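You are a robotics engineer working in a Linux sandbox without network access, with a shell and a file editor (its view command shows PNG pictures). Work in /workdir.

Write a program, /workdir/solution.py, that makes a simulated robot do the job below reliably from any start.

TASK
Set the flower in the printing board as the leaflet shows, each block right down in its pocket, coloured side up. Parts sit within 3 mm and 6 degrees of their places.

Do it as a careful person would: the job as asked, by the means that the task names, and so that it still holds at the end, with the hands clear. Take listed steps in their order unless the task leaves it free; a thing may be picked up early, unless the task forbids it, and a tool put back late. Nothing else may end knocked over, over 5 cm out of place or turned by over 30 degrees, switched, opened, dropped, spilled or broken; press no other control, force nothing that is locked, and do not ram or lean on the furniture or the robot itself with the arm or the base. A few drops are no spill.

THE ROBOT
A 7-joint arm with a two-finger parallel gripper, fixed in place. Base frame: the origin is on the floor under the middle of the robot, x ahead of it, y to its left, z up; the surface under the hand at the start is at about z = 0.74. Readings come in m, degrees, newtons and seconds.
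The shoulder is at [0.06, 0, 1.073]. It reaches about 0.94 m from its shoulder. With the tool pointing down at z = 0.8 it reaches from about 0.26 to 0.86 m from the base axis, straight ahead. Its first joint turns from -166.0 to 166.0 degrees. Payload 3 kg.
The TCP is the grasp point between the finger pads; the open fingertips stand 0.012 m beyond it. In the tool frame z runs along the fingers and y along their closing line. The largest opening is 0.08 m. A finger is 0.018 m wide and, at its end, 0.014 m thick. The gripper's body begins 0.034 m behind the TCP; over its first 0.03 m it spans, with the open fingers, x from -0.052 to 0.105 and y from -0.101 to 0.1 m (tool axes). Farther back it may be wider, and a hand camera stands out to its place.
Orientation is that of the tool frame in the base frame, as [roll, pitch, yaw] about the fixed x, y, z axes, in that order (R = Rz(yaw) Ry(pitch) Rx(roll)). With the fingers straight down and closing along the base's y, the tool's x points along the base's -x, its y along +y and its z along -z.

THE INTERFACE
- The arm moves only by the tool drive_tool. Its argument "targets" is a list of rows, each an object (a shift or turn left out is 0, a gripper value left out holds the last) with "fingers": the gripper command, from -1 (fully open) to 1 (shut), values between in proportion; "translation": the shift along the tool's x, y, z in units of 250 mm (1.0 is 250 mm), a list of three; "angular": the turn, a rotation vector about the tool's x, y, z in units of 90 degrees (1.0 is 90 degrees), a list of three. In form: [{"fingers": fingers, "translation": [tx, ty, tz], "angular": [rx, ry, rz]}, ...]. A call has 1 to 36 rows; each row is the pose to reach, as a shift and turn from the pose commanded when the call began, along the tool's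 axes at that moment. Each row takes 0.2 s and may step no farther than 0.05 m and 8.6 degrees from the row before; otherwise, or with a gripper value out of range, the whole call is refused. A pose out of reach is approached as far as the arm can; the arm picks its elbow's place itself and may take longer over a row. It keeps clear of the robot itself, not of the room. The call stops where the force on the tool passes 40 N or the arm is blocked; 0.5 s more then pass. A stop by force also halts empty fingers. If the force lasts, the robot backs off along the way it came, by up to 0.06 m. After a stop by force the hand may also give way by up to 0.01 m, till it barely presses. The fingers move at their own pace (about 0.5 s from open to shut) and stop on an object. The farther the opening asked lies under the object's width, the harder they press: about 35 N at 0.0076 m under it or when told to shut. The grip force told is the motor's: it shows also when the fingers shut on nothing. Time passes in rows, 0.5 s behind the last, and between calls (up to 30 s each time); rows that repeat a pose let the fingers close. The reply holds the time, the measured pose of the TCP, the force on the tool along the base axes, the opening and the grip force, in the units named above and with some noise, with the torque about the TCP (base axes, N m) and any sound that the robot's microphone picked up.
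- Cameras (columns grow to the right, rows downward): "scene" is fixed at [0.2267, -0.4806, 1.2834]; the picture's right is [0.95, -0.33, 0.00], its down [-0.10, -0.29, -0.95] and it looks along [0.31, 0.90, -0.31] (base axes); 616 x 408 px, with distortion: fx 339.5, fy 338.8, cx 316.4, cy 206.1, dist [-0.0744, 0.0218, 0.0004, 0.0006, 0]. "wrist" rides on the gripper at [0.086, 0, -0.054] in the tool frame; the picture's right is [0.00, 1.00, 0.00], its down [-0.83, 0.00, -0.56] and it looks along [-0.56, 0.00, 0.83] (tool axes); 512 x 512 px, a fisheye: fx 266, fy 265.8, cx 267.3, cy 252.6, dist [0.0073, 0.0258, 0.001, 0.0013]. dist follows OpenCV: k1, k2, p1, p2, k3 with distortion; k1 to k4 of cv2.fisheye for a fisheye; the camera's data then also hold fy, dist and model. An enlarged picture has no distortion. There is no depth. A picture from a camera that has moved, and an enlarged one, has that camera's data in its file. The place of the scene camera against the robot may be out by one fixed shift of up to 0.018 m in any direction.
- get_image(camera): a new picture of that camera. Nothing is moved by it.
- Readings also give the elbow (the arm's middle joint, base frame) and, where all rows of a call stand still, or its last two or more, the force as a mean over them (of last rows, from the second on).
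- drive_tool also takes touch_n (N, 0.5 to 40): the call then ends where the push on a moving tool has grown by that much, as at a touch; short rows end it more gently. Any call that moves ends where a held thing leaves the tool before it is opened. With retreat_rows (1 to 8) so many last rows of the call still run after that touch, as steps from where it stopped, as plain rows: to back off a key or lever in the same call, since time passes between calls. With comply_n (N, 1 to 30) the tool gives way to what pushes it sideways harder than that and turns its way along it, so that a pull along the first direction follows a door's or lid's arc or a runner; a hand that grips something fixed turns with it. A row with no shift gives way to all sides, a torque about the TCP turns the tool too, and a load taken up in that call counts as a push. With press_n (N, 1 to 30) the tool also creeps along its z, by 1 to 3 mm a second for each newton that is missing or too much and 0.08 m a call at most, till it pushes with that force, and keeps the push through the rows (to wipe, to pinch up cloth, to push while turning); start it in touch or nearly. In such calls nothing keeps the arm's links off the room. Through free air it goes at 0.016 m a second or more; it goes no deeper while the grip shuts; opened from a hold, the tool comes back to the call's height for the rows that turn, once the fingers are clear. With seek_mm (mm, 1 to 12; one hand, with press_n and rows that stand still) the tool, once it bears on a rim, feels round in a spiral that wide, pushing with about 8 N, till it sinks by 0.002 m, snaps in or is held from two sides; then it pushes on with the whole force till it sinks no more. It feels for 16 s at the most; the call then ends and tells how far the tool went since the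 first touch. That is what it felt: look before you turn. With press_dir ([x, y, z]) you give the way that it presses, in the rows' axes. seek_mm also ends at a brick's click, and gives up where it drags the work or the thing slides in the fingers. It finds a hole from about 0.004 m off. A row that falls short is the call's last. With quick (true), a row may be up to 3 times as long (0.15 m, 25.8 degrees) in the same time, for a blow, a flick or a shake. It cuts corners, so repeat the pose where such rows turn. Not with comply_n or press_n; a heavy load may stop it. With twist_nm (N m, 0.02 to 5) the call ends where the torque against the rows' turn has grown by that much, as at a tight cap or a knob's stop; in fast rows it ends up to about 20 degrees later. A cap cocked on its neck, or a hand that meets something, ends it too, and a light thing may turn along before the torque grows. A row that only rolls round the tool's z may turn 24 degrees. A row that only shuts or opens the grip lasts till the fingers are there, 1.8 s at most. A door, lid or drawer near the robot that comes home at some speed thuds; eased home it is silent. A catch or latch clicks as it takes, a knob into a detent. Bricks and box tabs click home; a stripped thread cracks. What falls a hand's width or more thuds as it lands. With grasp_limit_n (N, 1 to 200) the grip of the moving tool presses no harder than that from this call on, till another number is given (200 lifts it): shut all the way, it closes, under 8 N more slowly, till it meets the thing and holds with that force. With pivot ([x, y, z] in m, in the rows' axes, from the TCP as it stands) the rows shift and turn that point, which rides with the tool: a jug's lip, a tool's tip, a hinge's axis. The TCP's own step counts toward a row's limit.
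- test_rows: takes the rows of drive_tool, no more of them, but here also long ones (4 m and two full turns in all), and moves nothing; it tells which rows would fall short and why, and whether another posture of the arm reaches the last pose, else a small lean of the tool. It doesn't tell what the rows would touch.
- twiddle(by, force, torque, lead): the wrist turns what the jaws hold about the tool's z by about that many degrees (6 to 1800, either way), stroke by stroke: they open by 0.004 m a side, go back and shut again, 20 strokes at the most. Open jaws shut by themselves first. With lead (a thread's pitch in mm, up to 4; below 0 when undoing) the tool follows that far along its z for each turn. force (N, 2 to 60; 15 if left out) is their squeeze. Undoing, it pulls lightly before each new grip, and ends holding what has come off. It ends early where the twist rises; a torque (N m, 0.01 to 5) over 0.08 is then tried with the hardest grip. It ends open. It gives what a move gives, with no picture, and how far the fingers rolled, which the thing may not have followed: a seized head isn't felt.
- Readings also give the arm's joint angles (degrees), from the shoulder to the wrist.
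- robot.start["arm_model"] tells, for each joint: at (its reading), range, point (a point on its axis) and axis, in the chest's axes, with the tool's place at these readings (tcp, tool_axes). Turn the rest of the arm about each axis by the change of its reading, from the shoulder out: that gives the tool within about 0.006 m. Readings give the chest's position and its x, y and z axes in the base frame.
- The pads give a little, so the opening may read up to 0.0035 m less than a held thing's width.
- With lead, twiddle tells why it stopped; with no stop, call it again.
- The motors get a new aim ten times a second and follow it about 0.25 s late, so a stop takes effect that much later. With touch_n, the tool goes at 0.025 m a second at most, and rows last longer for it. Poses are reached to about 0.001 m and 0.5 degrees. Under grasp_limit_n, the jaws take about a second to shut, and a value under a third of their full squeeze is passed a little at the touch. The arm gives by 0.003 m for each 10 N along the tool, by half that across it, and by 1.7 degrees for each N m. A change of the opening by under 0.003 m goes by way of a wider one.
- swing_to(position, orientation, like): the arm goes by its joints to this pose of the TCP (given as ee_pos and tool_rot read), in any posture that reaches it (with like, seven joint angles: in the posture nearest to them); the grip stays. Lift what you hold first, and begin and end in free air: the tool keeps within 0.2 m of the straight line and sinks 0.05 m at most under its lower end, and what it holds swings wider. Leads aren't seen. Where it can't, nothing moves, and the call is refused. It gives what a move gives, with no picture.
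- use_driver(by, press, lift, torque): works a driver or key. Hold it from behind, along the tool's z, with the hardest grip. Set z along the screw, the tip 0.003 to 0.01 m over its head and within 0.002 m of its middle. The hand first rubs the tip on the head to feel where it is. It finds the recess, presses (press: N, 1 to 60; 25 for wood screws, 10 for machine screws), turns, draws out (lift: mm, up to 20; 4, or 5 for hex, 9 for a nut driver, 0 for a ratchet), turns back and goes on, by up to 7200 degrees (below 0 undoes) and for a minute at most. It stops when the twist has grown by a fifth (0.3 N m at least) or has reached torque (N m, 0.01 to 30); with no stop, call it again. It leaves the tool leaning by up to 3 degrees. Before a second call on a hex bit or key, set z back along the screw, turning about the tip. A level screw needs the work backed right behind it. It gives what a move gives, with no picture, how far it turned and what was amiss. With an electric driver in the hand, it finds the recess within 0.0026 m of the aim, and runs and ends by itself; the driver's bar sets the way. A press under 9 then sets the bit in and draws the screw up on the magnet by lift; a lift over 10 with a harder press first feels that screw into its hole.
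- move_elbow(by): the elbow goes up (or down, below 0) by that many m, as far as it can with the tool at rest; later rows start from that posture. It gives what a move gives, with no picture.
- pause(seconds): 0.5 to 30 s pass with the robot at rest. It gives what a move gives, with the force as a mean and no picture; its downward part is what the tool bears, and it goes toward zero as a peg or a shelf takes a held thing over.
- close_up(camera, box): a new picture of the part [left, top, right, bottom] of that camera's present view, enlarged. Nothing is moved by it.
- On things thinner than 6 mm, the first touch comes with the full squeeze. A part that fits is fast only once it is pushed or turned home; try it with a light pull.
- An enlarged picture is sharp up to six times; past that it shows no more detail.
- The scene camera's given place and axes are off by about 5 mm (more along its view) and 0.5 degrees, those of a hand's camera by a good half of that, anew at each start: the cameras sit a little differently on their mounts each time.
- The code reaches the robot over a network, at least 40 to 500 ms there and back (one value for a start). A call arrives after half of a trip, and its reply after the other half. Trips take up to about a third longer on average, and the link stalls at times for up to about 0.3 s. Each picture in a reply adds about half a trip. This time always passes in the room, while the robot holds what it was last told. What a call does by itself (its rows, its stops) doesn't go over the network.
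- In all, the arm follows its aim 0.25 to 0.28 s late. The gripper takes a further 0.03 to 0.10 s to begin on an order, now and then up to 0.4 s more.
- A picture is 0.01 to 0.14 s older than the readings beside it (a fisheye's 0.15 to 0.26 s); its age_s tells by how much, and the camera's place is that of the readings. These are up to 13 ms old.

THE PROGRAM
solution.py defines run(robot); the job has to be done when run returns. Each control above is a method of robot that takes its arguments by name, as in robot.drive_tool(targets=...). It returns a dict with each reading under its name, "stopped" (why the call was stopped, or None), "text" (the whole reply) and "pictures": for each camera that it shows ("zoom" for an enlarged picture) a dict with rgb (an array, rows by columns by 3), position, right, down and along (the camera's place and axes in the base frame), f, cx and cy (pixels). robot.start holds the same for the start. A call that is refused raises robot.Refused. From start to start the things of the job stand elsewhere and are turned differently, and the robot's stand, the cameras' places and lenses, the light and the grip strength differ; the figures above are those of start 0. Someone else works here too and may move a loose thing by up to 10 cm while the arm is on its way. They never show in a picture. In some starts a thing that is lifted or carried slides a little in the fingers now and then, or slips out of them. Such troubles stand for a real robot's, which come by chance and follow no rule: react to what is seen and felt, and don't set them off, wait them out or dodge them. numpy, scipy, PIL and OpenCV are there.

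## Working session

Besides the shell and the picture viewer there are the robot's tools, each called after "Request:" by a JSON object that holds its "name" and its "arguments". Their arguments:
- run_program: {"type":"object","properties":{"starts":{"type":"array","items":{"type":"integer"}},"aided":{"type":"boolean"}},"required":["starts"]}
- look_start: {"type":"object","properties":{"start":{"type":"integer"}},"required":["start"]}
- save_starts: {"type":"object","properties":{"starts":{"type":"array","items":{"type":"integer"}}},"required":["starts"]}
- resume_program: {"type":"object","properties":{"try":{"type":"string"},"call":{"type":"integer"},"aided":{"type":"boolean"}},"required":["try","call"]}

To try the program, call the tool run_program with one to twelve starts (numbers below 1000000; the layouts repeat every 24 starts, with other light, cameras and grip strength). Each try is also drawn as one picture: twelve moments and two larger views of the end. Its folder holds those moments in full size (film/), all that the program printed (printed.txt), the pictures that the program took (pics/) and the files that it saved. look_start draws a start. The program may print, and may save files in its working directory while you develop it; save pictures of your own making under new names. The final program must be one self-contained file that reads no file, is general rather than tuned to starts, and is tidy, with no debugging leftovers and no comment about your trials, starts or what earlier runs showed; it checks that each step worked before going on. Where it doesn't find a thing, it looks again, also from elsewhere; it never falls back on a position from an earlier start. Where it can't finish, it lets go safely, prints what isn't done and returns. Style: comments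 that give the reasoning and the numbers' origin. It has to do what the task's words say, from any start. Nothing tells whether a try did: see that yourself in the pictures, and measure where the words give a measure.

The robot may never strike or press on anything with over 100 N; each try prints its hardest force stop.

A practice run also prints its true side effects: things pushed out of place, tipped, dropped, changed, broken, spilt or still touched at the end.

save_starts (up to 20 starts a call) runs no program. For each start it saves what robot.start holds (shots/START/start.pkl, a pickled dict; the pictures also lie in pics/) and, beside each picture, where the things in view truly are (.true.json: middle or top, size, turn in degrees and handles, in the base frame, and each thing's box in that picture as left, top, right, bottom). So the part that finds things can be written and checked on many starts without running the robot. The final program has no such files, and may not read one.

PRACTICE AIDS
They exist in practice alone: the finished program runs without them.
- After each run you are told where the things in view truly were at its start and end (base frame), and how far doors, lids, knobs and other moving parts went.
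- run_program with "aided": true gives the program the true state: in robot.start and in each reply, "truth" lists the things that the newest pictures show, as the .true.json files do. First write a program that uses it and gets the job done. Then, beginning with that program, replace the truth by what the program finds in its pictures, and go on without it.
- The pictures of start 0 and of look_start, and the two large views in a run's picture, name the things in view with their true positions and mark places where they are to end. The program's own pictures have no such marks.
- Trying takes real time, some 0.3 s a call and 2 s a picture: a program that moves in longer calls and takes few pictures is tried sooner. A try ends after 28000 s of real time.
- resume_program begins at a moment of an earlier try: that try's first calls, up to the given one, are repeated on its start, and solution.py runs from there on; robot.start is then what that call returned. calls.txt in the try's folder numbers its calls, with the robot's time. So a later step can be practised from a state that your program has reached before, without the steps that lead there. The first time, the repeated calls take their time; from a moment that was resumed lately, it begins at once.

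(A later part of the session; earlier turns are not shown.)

View /workdir/dev/s14.png

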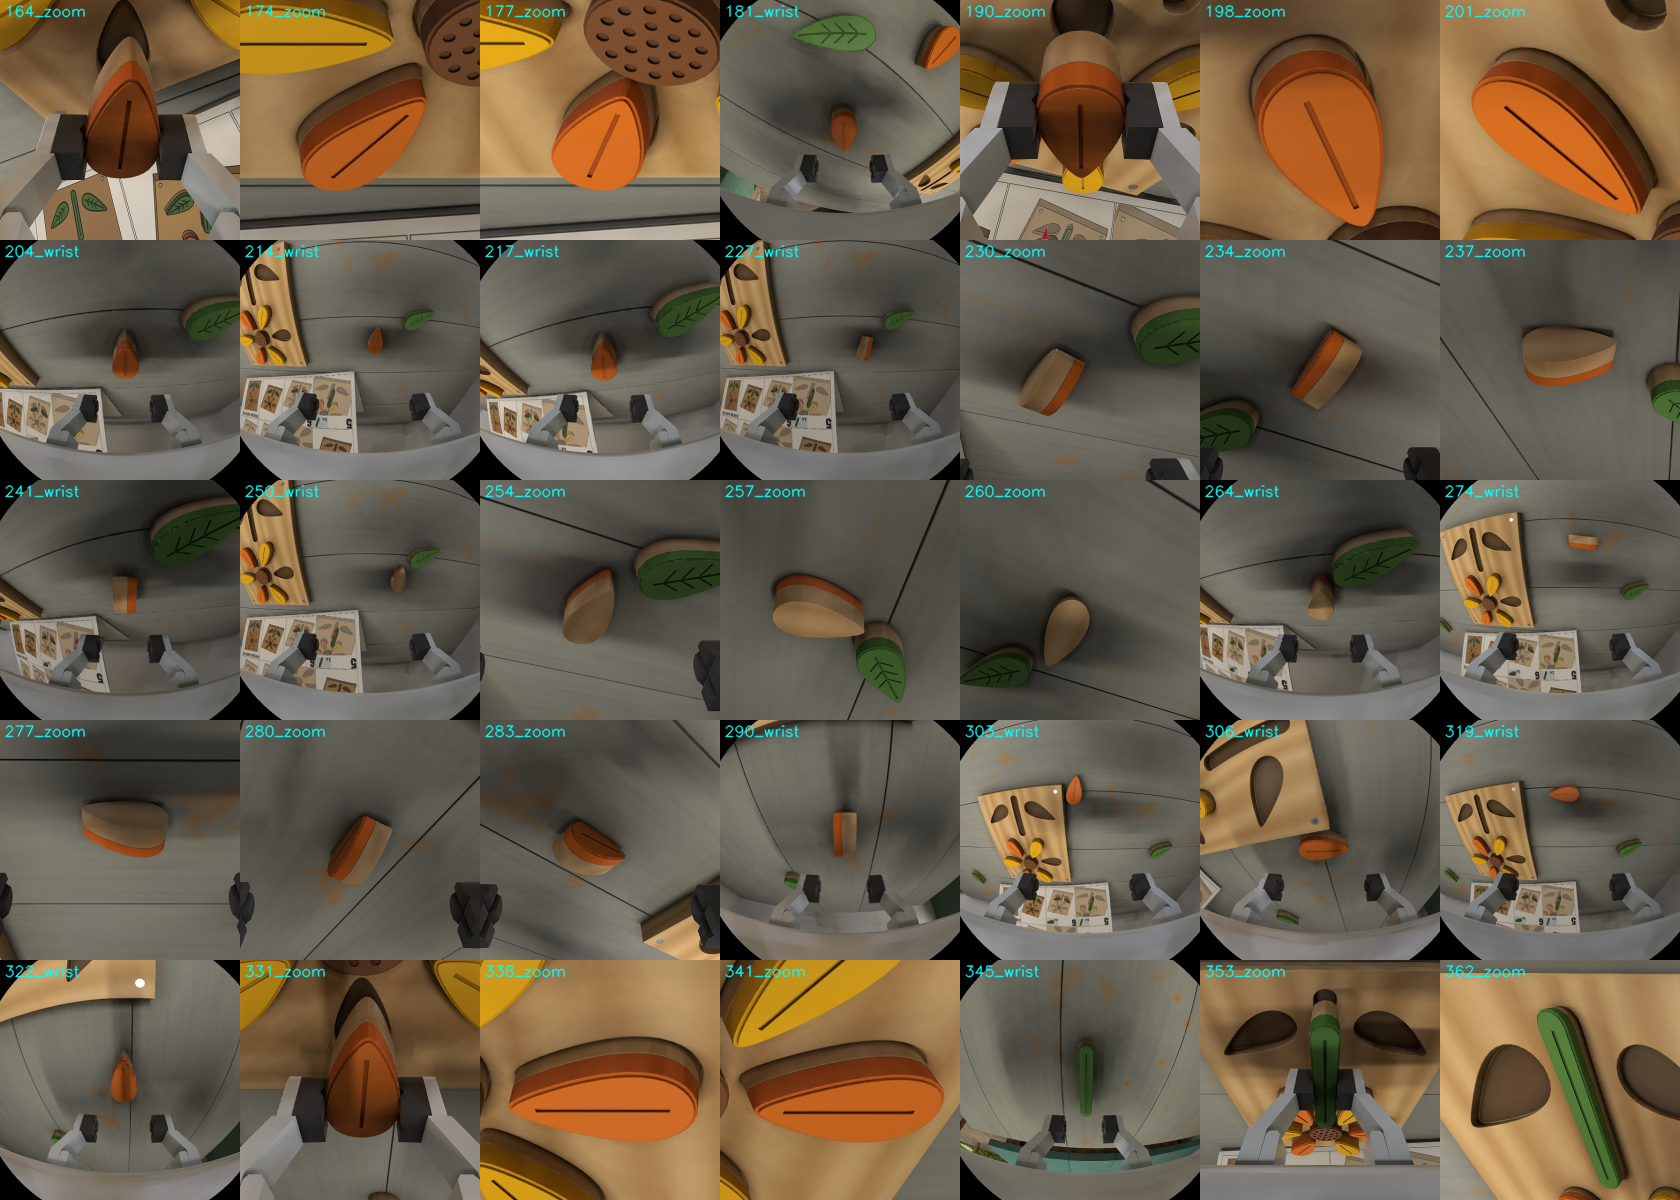

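View /workdir/dev/s16.png

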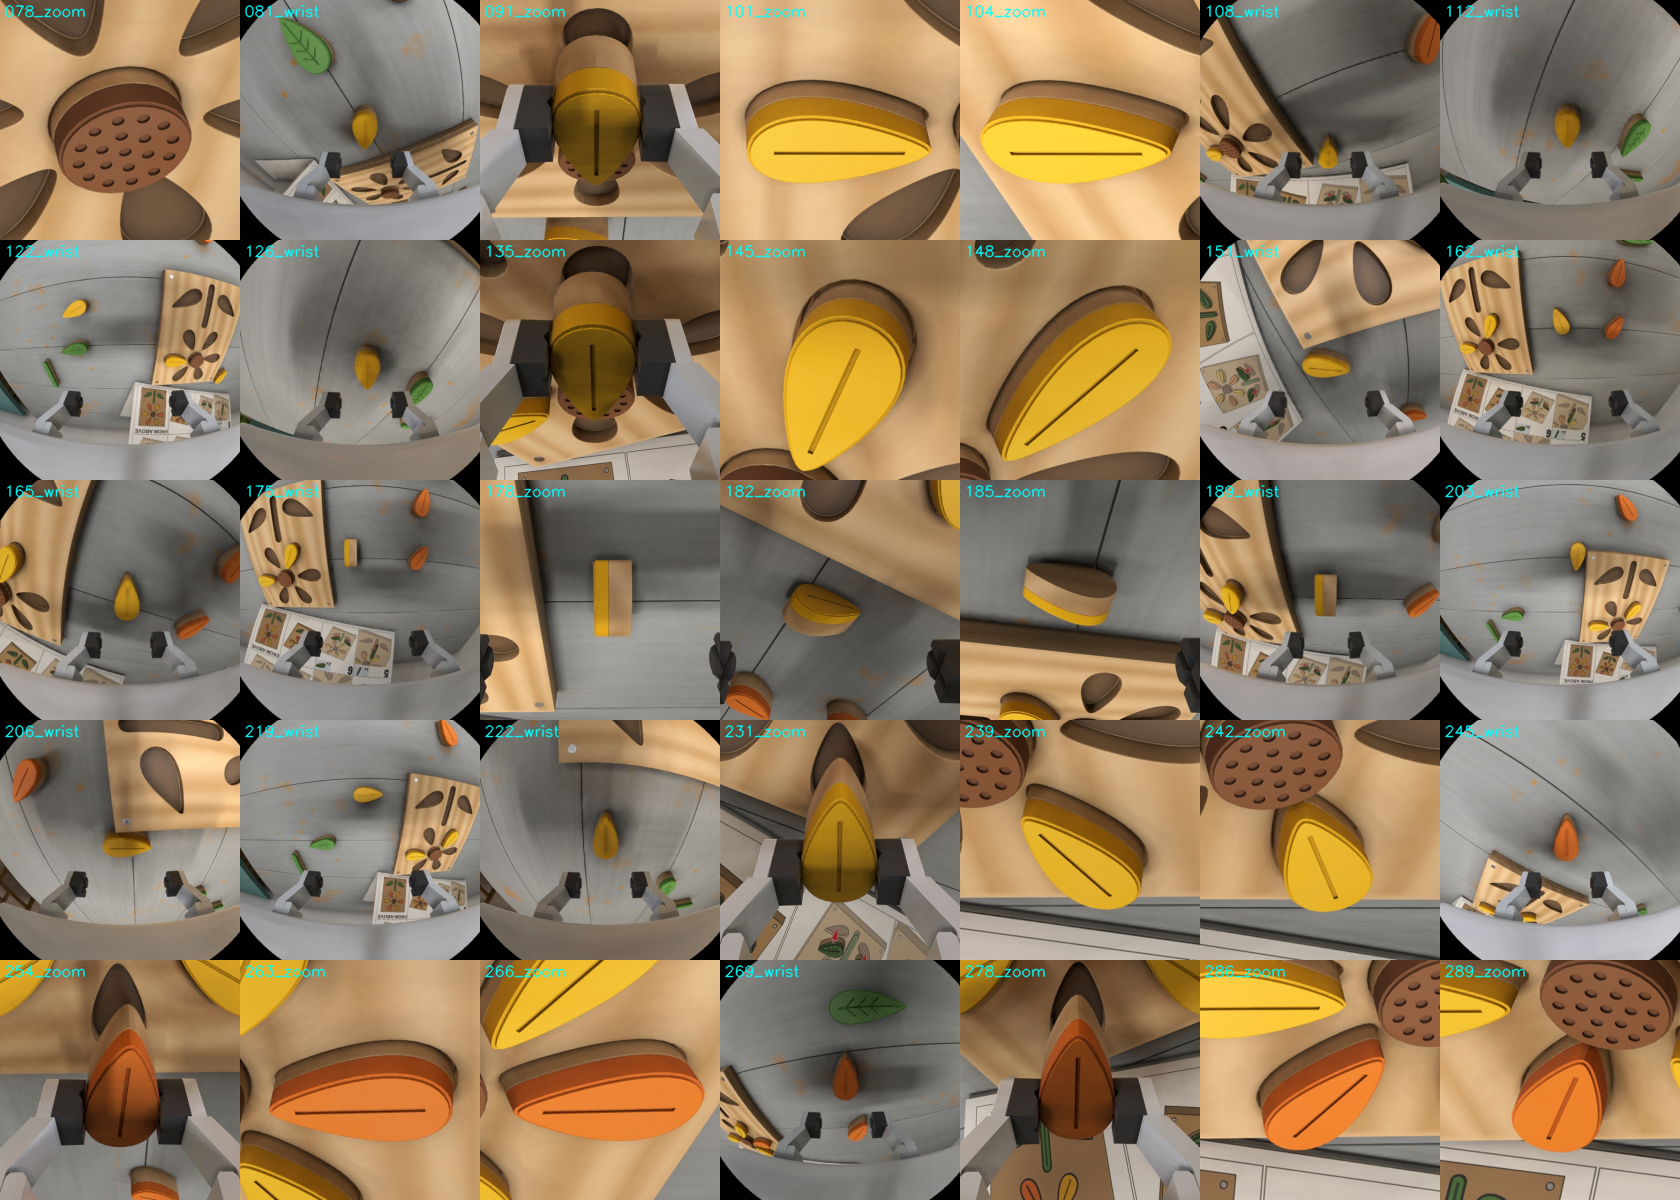

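Request:
{"name": "run_program", "arguments": {"starts": [18,19,20,21,22,23]}}

```text
start 18: the program ran to its end; ended at 545 s after 311 calls; force stops 0; side effects: none; picture: runs/025_start18/film.png
truly, at the start (base frame, m): flower centre block middle [0.401, 0.479, 0.751], turned -32.0 degrees; yellow petal block middle [0.549, 0.64, 0.752], turned 0.0 degrees; orange petal block middle [0.673, 0.28, 0.752], turned 171.0 degrees; yellow petal block middle [0.641, 0.147, 0.752], turned -136.0 degrees; orange petal block middle [0.306, 0.527, 0.752], turned 77.0 degrees; yellow petal block middle [0.751, 0.386, 0.752], turned 145.0 degrees; orange petal block middle [0.452, 0.542, 0.752], turned 23.0 degrees; stalk block middle [0.885, 0.178, 0.751], turned -22.0 degrees; leaf block middle [0.839, 0.359, 0.752], turned 171.0 degrees; leaf block middle [0.26, 0.588, 0.752], turned -114.0 degrees
truly, at the end (base frame, m): flower centre block middle [0.619, 0.477, 0.763], turned -17.0 degrees; yellow petal block middle [0.633, 0.53, 0.764], turned 75.0 degrees; orange petal block middle [0.605, 0.424, 0.764], turned -107.0 degrees; yellow petal block middle [0.658, 0.439, 0.764], turned -46.0 degrees; orange petal block middle [0.58, 0.516, 0.764], turned 135.0 degrees; yellow petal block middle [0.566, 0.463, 0.764], turned -165.0 degrees; orange petal block middle [0.672, 0.492, 0.764], turned 14.0 degrees; stalk block middle [0.529, 0.388, 0.764], turned 45.0 degrees; leaf block middle [0.487, 0.42, 0.764], turned 105.0 degrees; leaf block middle [0.561, 0.345, 0.764], turned -15.0 degrees; flower leaflet middle [0.789, 0.668, 0.873], turned -36.0 degrees

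start 19: the program ran to its end; ended at 519 s after 277 calls; force stops 0; side effects: none; picture: runs/025_start19/film.png
truly, at the start (base frame, m): flower centre block middle [0.379, -0.331, 0.751], turned -55.0 degrees; yellow petal block middle [0.484, -0.559, 0.752], turned 151.0 degrees; orange petal block middle [0.211, -0.698, 0.752], turned -57.0 degrees; yellow petal block middle [0.053, -0.744, 0.752], turned 55.0 degrees; orange petal block middle [0.604, -0.359, 0.752], turned 126.0 degrees; yellow petal block middle [0.284, -0.732, 0.752], turned 136.0 degrees; orange petal block middle [0.553, -0.437, 0.752], turned -127.0 degrees; stalk block middle [0.153, -0.823, 0.751], turned -86.0 degrees; leaf block middle [0.292, -0.821, 0.752], turned -63.0 degrees; leaf block middle [0.663, -0.453, 0.752], turned -49.0 degrees
truly, at the end (base frame, m): flower centre block middle [0.372, -0.654, 0.763], turned -39.0 degrees; yellow petal block middle [0.332, -0.693, 0.764], turned -136.0 degrees; orange petal block middle [0.386, -0.708, 0.764], turned -75.0 degrees; yellow petal block middle [0.424, -0.668, 0.764], turned -15.0 degrees; orange petal block middle [0.317, -0.64, 0.764], turned 165.0 degrees; yellow petal block middle [0.357, -0.601, 0.764], turned 105.0 degrees; orange petal block middle [0.41, -0.615, 0.764], turned 45.0 degrees; stalk block middle [0.282, -0.566, 0.764], turned -45.0 degrees; leaf block middle [0.313, -0.523, 0.764], turned 15.0 degrees; leaf block middle [0.24, -0.597, 0.764], turned -105.0 degrees; flower leaflet middle [0.514, -0.855, 0.873], turned -129.0 degrees

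start 20: the program ran to its end; ended at 524 s after 280 calls; force stops 0; side effects: none; picture: runs/025_start20/film.png
truly, at the start (base frame, m): flower centre block middle [0.7, 0.064, 0.751], turned 105.0 degrees; yellow petal block middle [0.819, 0.128, 0.752], turned 163.0 degrees; orange petal block middle [0.481, -0.302, 0.752], turned 52.0 degrees; yellow petal block middle [0.605, -0.263, 0.752], turned 157.0 degrees; orange petal block middle [0.622, 0.104, 0.752], turned -138.0 degrees; yellow petal block middle [0.699, -0.337, 0.752], turned -153.0 degrees; orange petal block middle [0.727, 0.152, 0.752], turned -80.0 degrees; stalk block middle [0.7, -0.438, 0.751], turned 116.0 degrees; leaf block middle [0.789, -0.374, 0.752], turned -149.0 degrees; leaf block middle [0.758, 0.259, 0.752], turned 35.0 degrees
truly, at the end (base frame, m): flower centre block middle [0.725, -0.1, 0.763], turned 106.0 degrees; yellow petal block middle [0.773, -0.073, 0.764], turned 29.0 degrees; orange petal block middle [0.725, -0.046, 0.764], turned 91.0 degrees; yellow petal block middle [0.678, -0.072, 0.764], turned 149.0 degrees; orange petal block middle [0.677, -0.128, 0.764], turned -150.0 degrees; yellow petal block middle [0.724, -0.156, 0.764], turned -90.0 degrees; orange petal block middle [0.772, -0.128, 0.764], turned -31.0 degrees; stalk block middle [0.598, -0.1, 0.763], turned -179.0 degrees; leaf block middle [0.591, -0.153, 0.764], turned -59.0 degrees; leaf block middle [0.591, -0.048, 0.764], turned 60.0 degrees; flower leaflet middle [0.991, -0.209, 0.873], turned -95.0 degrees

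start 21: the program ran to its end; ended at 462 s after 278 calls; force stops 0; side effects: none; picture: runs/025_start21/film.png
truly, at the start (base frame, m): flower centre block middle [0.353, 0.596, 0.751], turned -24.0 degrees; yellow petal block middle [0.434, 0.658, 0.752], turned 1.0 degrees; orange petal block middle [0.491, 0.267, 0.752], turned -75.0 degrees; yellow petal block middle [0.577, 0.287, 0.752], turned 53.0 degrees; orange petal block middle [0.261, 0.547, 0.752], turned 169.0 degrees; yellow petal block middle [0.737, 0.364, 0.752], turned 5.0 degrees; orange petal block middle [0.392, 0.759, 0.752], turned -8.0 degrees; stalk block middle [0.768, 0.236, 0.751], turned 73.0 degrees; leaf block middle [0.826, 0.349, 0.752], turned 20.0 degrees; leaf block middle [0.199, 0.688, 0.752], turned 24.0 degrees
truly, at the end (base frame, m): flower centre block middle [0.548, 0.548, 0.764], turned -8.0 degrees; yellow petal block middle [0.587, 0.508, 0.764], turned -44.0 degrees; orange petal block middle [0.534, 0.496, 0.764], turned -104.0 degrees; yellow petal block middle [0.495, 0.534, 0.764], turned -165.0 degrees; orange petal block middle [0.509, 0.587, 0.764], turned 136.0 degrees; yellow petal block middle [0.562, 0.601, 0.764], turned 75.0 degrees; orange petal block middle [0.601, 0.562, 0.764], turned 15.0 degrees; stalk block middle [0.459, 0.459, 0.764], turned 45.0 degrees; leaf block middle [0.491, 0.416, 0.764], turned -14.0 degrees; leaf block middle [0.417, 0.49, 0.764], turned 105.0 degrees; flower leaflet middle [0.782, 0.622, 0.873], turned -46.0 degrees

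start 22: the program ran to its end; ended at 517 s after 257 calls; force stops 0; side effects: none; picture: runs/025_start22/film.png
truly, at the start (base frame, m): flower centre block middle [0.447, 0.429, 0.751], turned -24.0 degrees; yellow petal block middle [0.476, 0.54, 0.752], turned -114.0 degrees; orange petal block middle [0.665, 0.116, 0.752], turned 14.0 degrees; yellow petal block middle [0.755, 0.164, 0.752], turned 135.0 degrees; orange petal block middle [0.373, 0.48, 0.752], turned 32.0 degrees; yellow petal block middle [0.777, 0.345, 0.752], turned 52.0 degrees; orange petal block middle [0.524, 0.509, 0.752], turned 54.0 degrees; stalk block middle [0.8, 0.073, 0.751], turned 52.0 degrees; leaf block middle [0.838, 0.215, 0.752], turned 89.0 degrees; leaf block middle [0.448, 0.664, 0.752], turned 50.0 degrees
truly, at the end (base frame, m): flower centre block middle [0.654, 0.442, 0.763], turned -9.0 degrees; yellow petal block middle [0.693, 0.403, 0.764], turned -45.0 degrees; orange petal block middle [0.707, 0.455, 0.764], turned 15.0 degrees; yellow petal block middle [0.601, 0.427, 0.764], turned -165.0 degrees; orange petal block middle [0.64, 0.389, 0.764], turned -105.0 degrees; yellow petal block middle [0.669, 0.494, 0.764], turned 75.0 degrees; orange petal block middle [0.616, 0.481, 0.764], turned 135.0 degrees; stalk block middle [0.565, 0.352, 0.764], turned 45.0 degrees; leaf block middle [0.522, 0.385, 0.764], turned 105.0 degrees; leaf block middle [0.597, 0.311, 0.764], turned -15.0 degrees; flower leaflet middle [0.822, 0.567, 0.873], turned -51.0 degrees

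start 23: the program ran to its end; ended at 468 s after 273 calls; force stops 0; side effects: none; picture: runs/025_start23/film.png
truly, at the start (base frame, m): flower centre block middle [0.307, 0.564, 0.751], turned -14.0 degrees; yellow petal block middle [0.448, 0.668, 0.752], turned 48.0 degrees; orange petal block middle [0.417, 0.302, 0.752], turned 47.0 degrees; yellow petal block middle [0.607, 0.312, 0.752], turned 133.0 degrees; orange petal block middle [0.345, 0.703, 0.752], turned 92.0 degrees; yellow petal block middle [0.664, 0.441, 0.752], turned 8.0 degrees; orange petal block middle [0.435, 0.775, 0.752], turned 75.0 degrees; stalk block middle [0.815, 0.196, 0.751], turned -14.0 degrees; leaf block middle [0.736, 0.417, 0.752], turned -140.0 degrees; leaf block middle [0.224, 0.694, 0.752], turned 70.0 degrees
truly, at the end (base frame, m): flower centre block middle [0.548, 0.548, 0.763], turned -29.0 degrees; yellow petal block middle [0.563, 0.601, 0.764], turned 75.0 degrees; orange petal block middle [0.509, 0.586, 0.764], turned 135.0 degrees; yellow petal block middle [0.495, 0.534, 0.764], turned -165.0 degrees; orange petal block middle [0.6, 0.562, 0.764], turned 15.0 degrees; yellow petal block middle [0.586, 0.509, 0.764], turned -45.0 degrees; orange petal block middle [0.534, 0.495, 0.764], turned -105.0 degrees; stalk block middle [0.459, 0.458, 0.764], turned 45.0 degrees; leaf block middle [0.49, 0.417, 0.764], turned -14.0 degrees; leaf block middle [0.417, 0.491, 0.764], turned 106.0 degrees; flower leaflet middle [0.763, 0.705, 0.873], turned -51.0 degrees
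```

```bash
cd /workdir && cat > dev/final_check.py <<'EOF'
import numpy as np,glob,cv2
from scipy.optimize import least_squares
# true end poses as reported (mm, deg): centre, y, o, y, o, y, o, stalk, leaf, leaf
T={12:"725 150 0;678 177 150;773 123 -30;725 94 -90;725 204 90;772 178 30;677 122 -150;598 150 1;592 97 -60;592 203 61",
13:"548 548 0;562 601 75;510 587 134;587 509 -45;534 495 -105;494 533 -166;601 562 14;459 459 -135;491 417 -15;417 491 106",
14:"725 150 0;677 178 150;772 122 -30;724 95 -90;677 122 -150;772 177 30;725 205 90;599 150 -179;591 202 60;591 98 -60",
15:"725 151 0;773 178 28;725 205 91;725 95 -90;772 123 -30;677 178 150;678 123 -149;599 150 0;591 97 -59;591 203 60",
16:"725 -100 0;772 -73 29;725 -46 91;678 -72 150;772 -127 -30;725 -156 -90;678 -127 -149;600 -100 0;591 -152 -60;591 -47 60",
17:"725 -50 0;677 -22 150;678 -77 -149;724 -105 -90;725 4 90;772 -23 30;772 -78 -30;599 -50 0;591 -103 -59;590 2 61",
18:"619 477 0;633 530 75;605 424 -107;658 439 -46;580 516 135;566 463 -165;672 492 14;529 388 45;487 420 105;561 345 -15",
19:"372 -654 0;332 -693 -136;386 -708 -75;424 -668 -15;317 -640 165;357 -601 105;410 -615 45;282 -566 -45;313 -523 15;240 -597 -105",
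20:"725 -100 0;773 -73 29;725 -46 91;678 -72 149;677 -128 -150;724 -156 -90;772 -128 -31;598 -100 -179;591 -153 -59;591 -48 60",
21:"548 548 0;587 508 -44;534 496 -104;495 534 -165;509 587 136;562 601 75;601 562 15;459 459 45;491 416 -14;417 490 105",
22:"654 442 0;693 403 -45;707 455 15;601 427 -165;640 389 -105;669 494 75;616 481 135;565 352 45;522 385 105;597 311 -15",
23:"548 548 0;563 601 75;509 586 135;495 534 -165;600 562 15;586 509 -45;534 495 -105;459 458 45;490 417 -14;417 491 106"}
P=lambda angs:[(55*np.exp(1j*np.radians(a)),a) for a in angs]
Y,O,L=P((30,150,270)),P((90,210,330)),[(-134+52j,60),(-134-52j,-60)]
opts=[[(0,0)],Y,O,Y,O,Y,O,[(-126,0)],L,L]; tiles=[]
for s,t in T.items():
    a=np.array([r.split() for r in t.split(';')],float); z=a[:,0]+1j*a[:,1]; th=np.angle(z[0]-z[7])
    m=[min(o,key=lambda p:abs(p[0]*np.exp(1j*th)+z[0]-q)) for o,q in zip(opts,z)]; w=np.array([p for p,_ in m])
    f=lambda x:w*np.exp(1j*x[2])+x[0]+1j*x[1]-z
    x=least_squares(lambda x:np.r_[f(x).real,f(x).imag],[z[0].real,z[0].imag,th]).x
    d=(a[:,2]-np.degrees(x[2])-[q for _,q in m]+180)%360-180; d[0]=0; d[7]=(d[7]+90)%180-90
    run=glob.glob('runs/02[45]_start%d'%s)[0]
    print(s,'pockets',len(set(w)),'max mm %.1f'%abs(f(x)).max(),'max deg %.1f'%abs(d).max(),'slips',open(run+'/printed.txt').read().count('slipped'),'not done' in open(run+'/printed.txt').read().lower())
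    fs=sorted(glob.glob(run+'/pics/*_zoom.png'),key=lambda f:int(f.split('/')[-1].split('_')[0]))
    im=np.hstack([cv2.resize(cv2.imread(g),(260,260),interpolation=cv2.INTER_AREA)[::-1,::-1] for g in (fs[0],fs[-1])]).copy()
    cv2.putText(im,str(s),(4,22),0,0.8,(255,0,0),2); tiles.append(im)
cv2.imwrite('dev/final_sheet.png',np.vstack([np.hstack(tiles[i:i+3]) for i in range(0,12,3)]))
EOF
python3 dev/final_check.py; md5sum solution.py runs/02[45]_start*/solution.py | cut -c1-32 | sort | uniq -c
```

```text
12 pockets 10 max mm 1.5 max deg 1.0 slips 3 False
13 pockets 10 max mm 1.3 max deg 1.0 slips 0 False
14 pockets 10 max mm 0.6 max deg 1.1 slips 4 False
15 pockets 10 max mm 1.1 max deg 2.1 slips 0 False
16 pockets 10 max mm 1.0 max deg 1.2 slips 4 False
17 pockets 10 max mm 1.2 max deg 1.0 slips 0 False
18 pockets 10 max mm 0.8 max deg 2.0 slips 0 False
19 pockets 10 max mm 1.1 max deg 1.2 slips 0 False
20 pockets 10 max mm 1.2 max deg 1.2 slips 0 False
21 pockets 10 max mm 1.2 max deg 0.9 slips 0 False
22 pockets 10 max mm 1.3 max deg 0.2 slips 0 False
23 pockets 10 max mm 1.1 max deg 1.1 slips 0 False
     13 7325e8481b05513041b28957b1302043
```

View /workdir/dev/final_sheet.png

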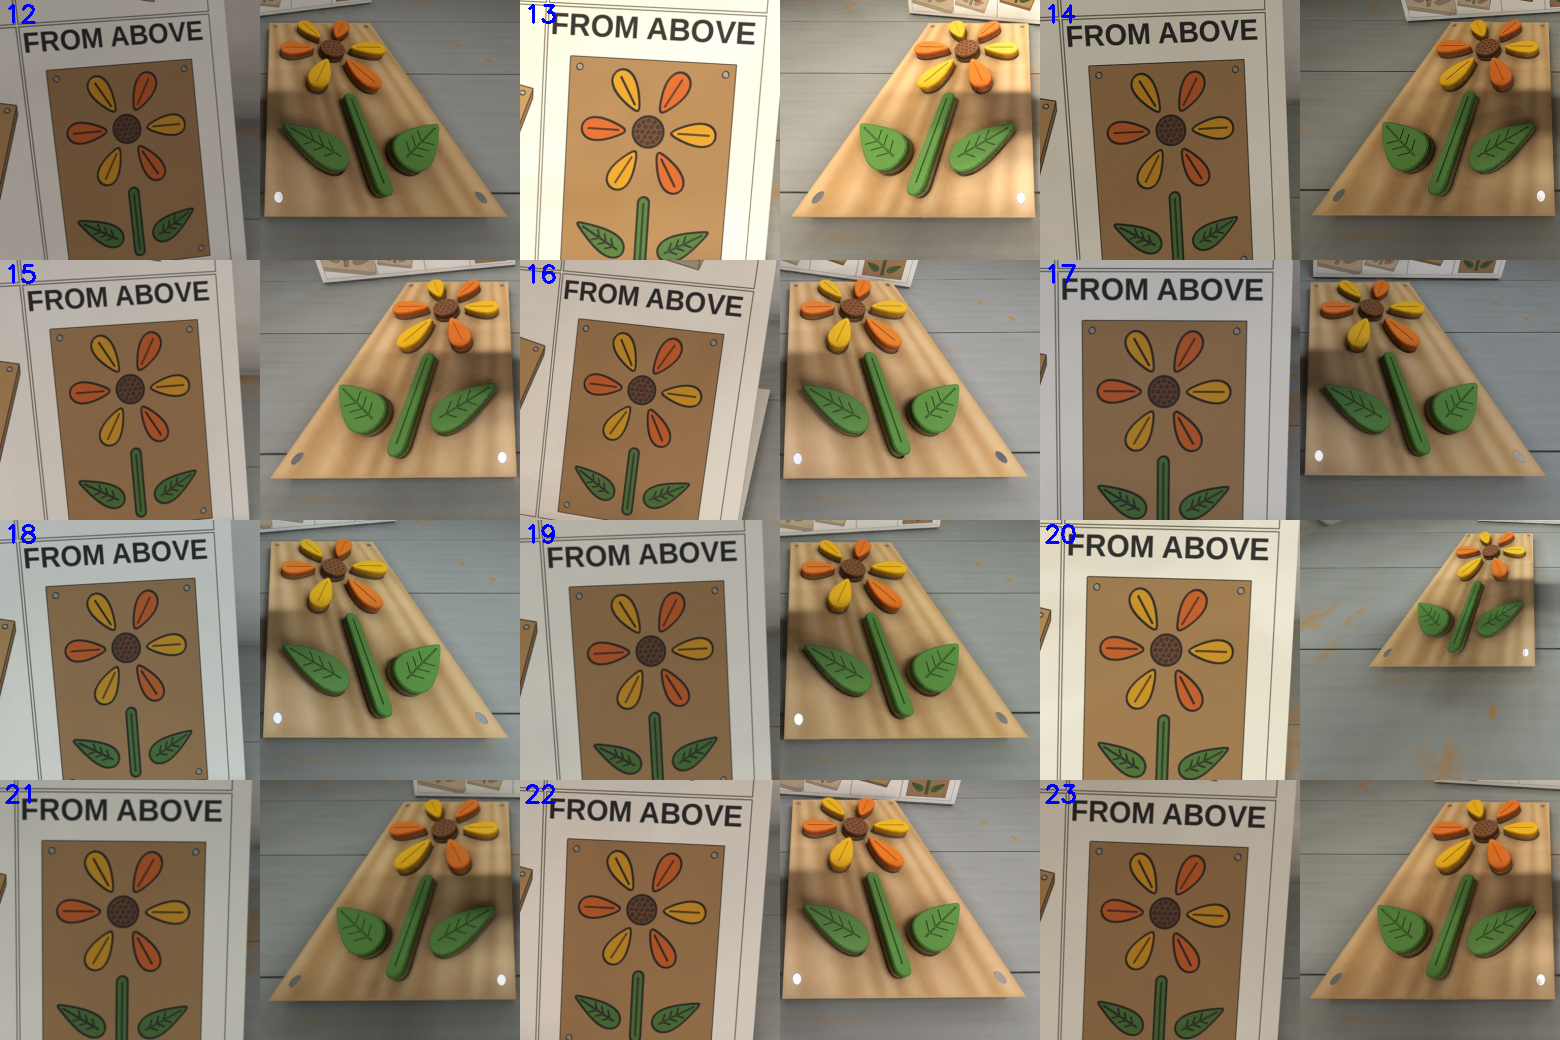

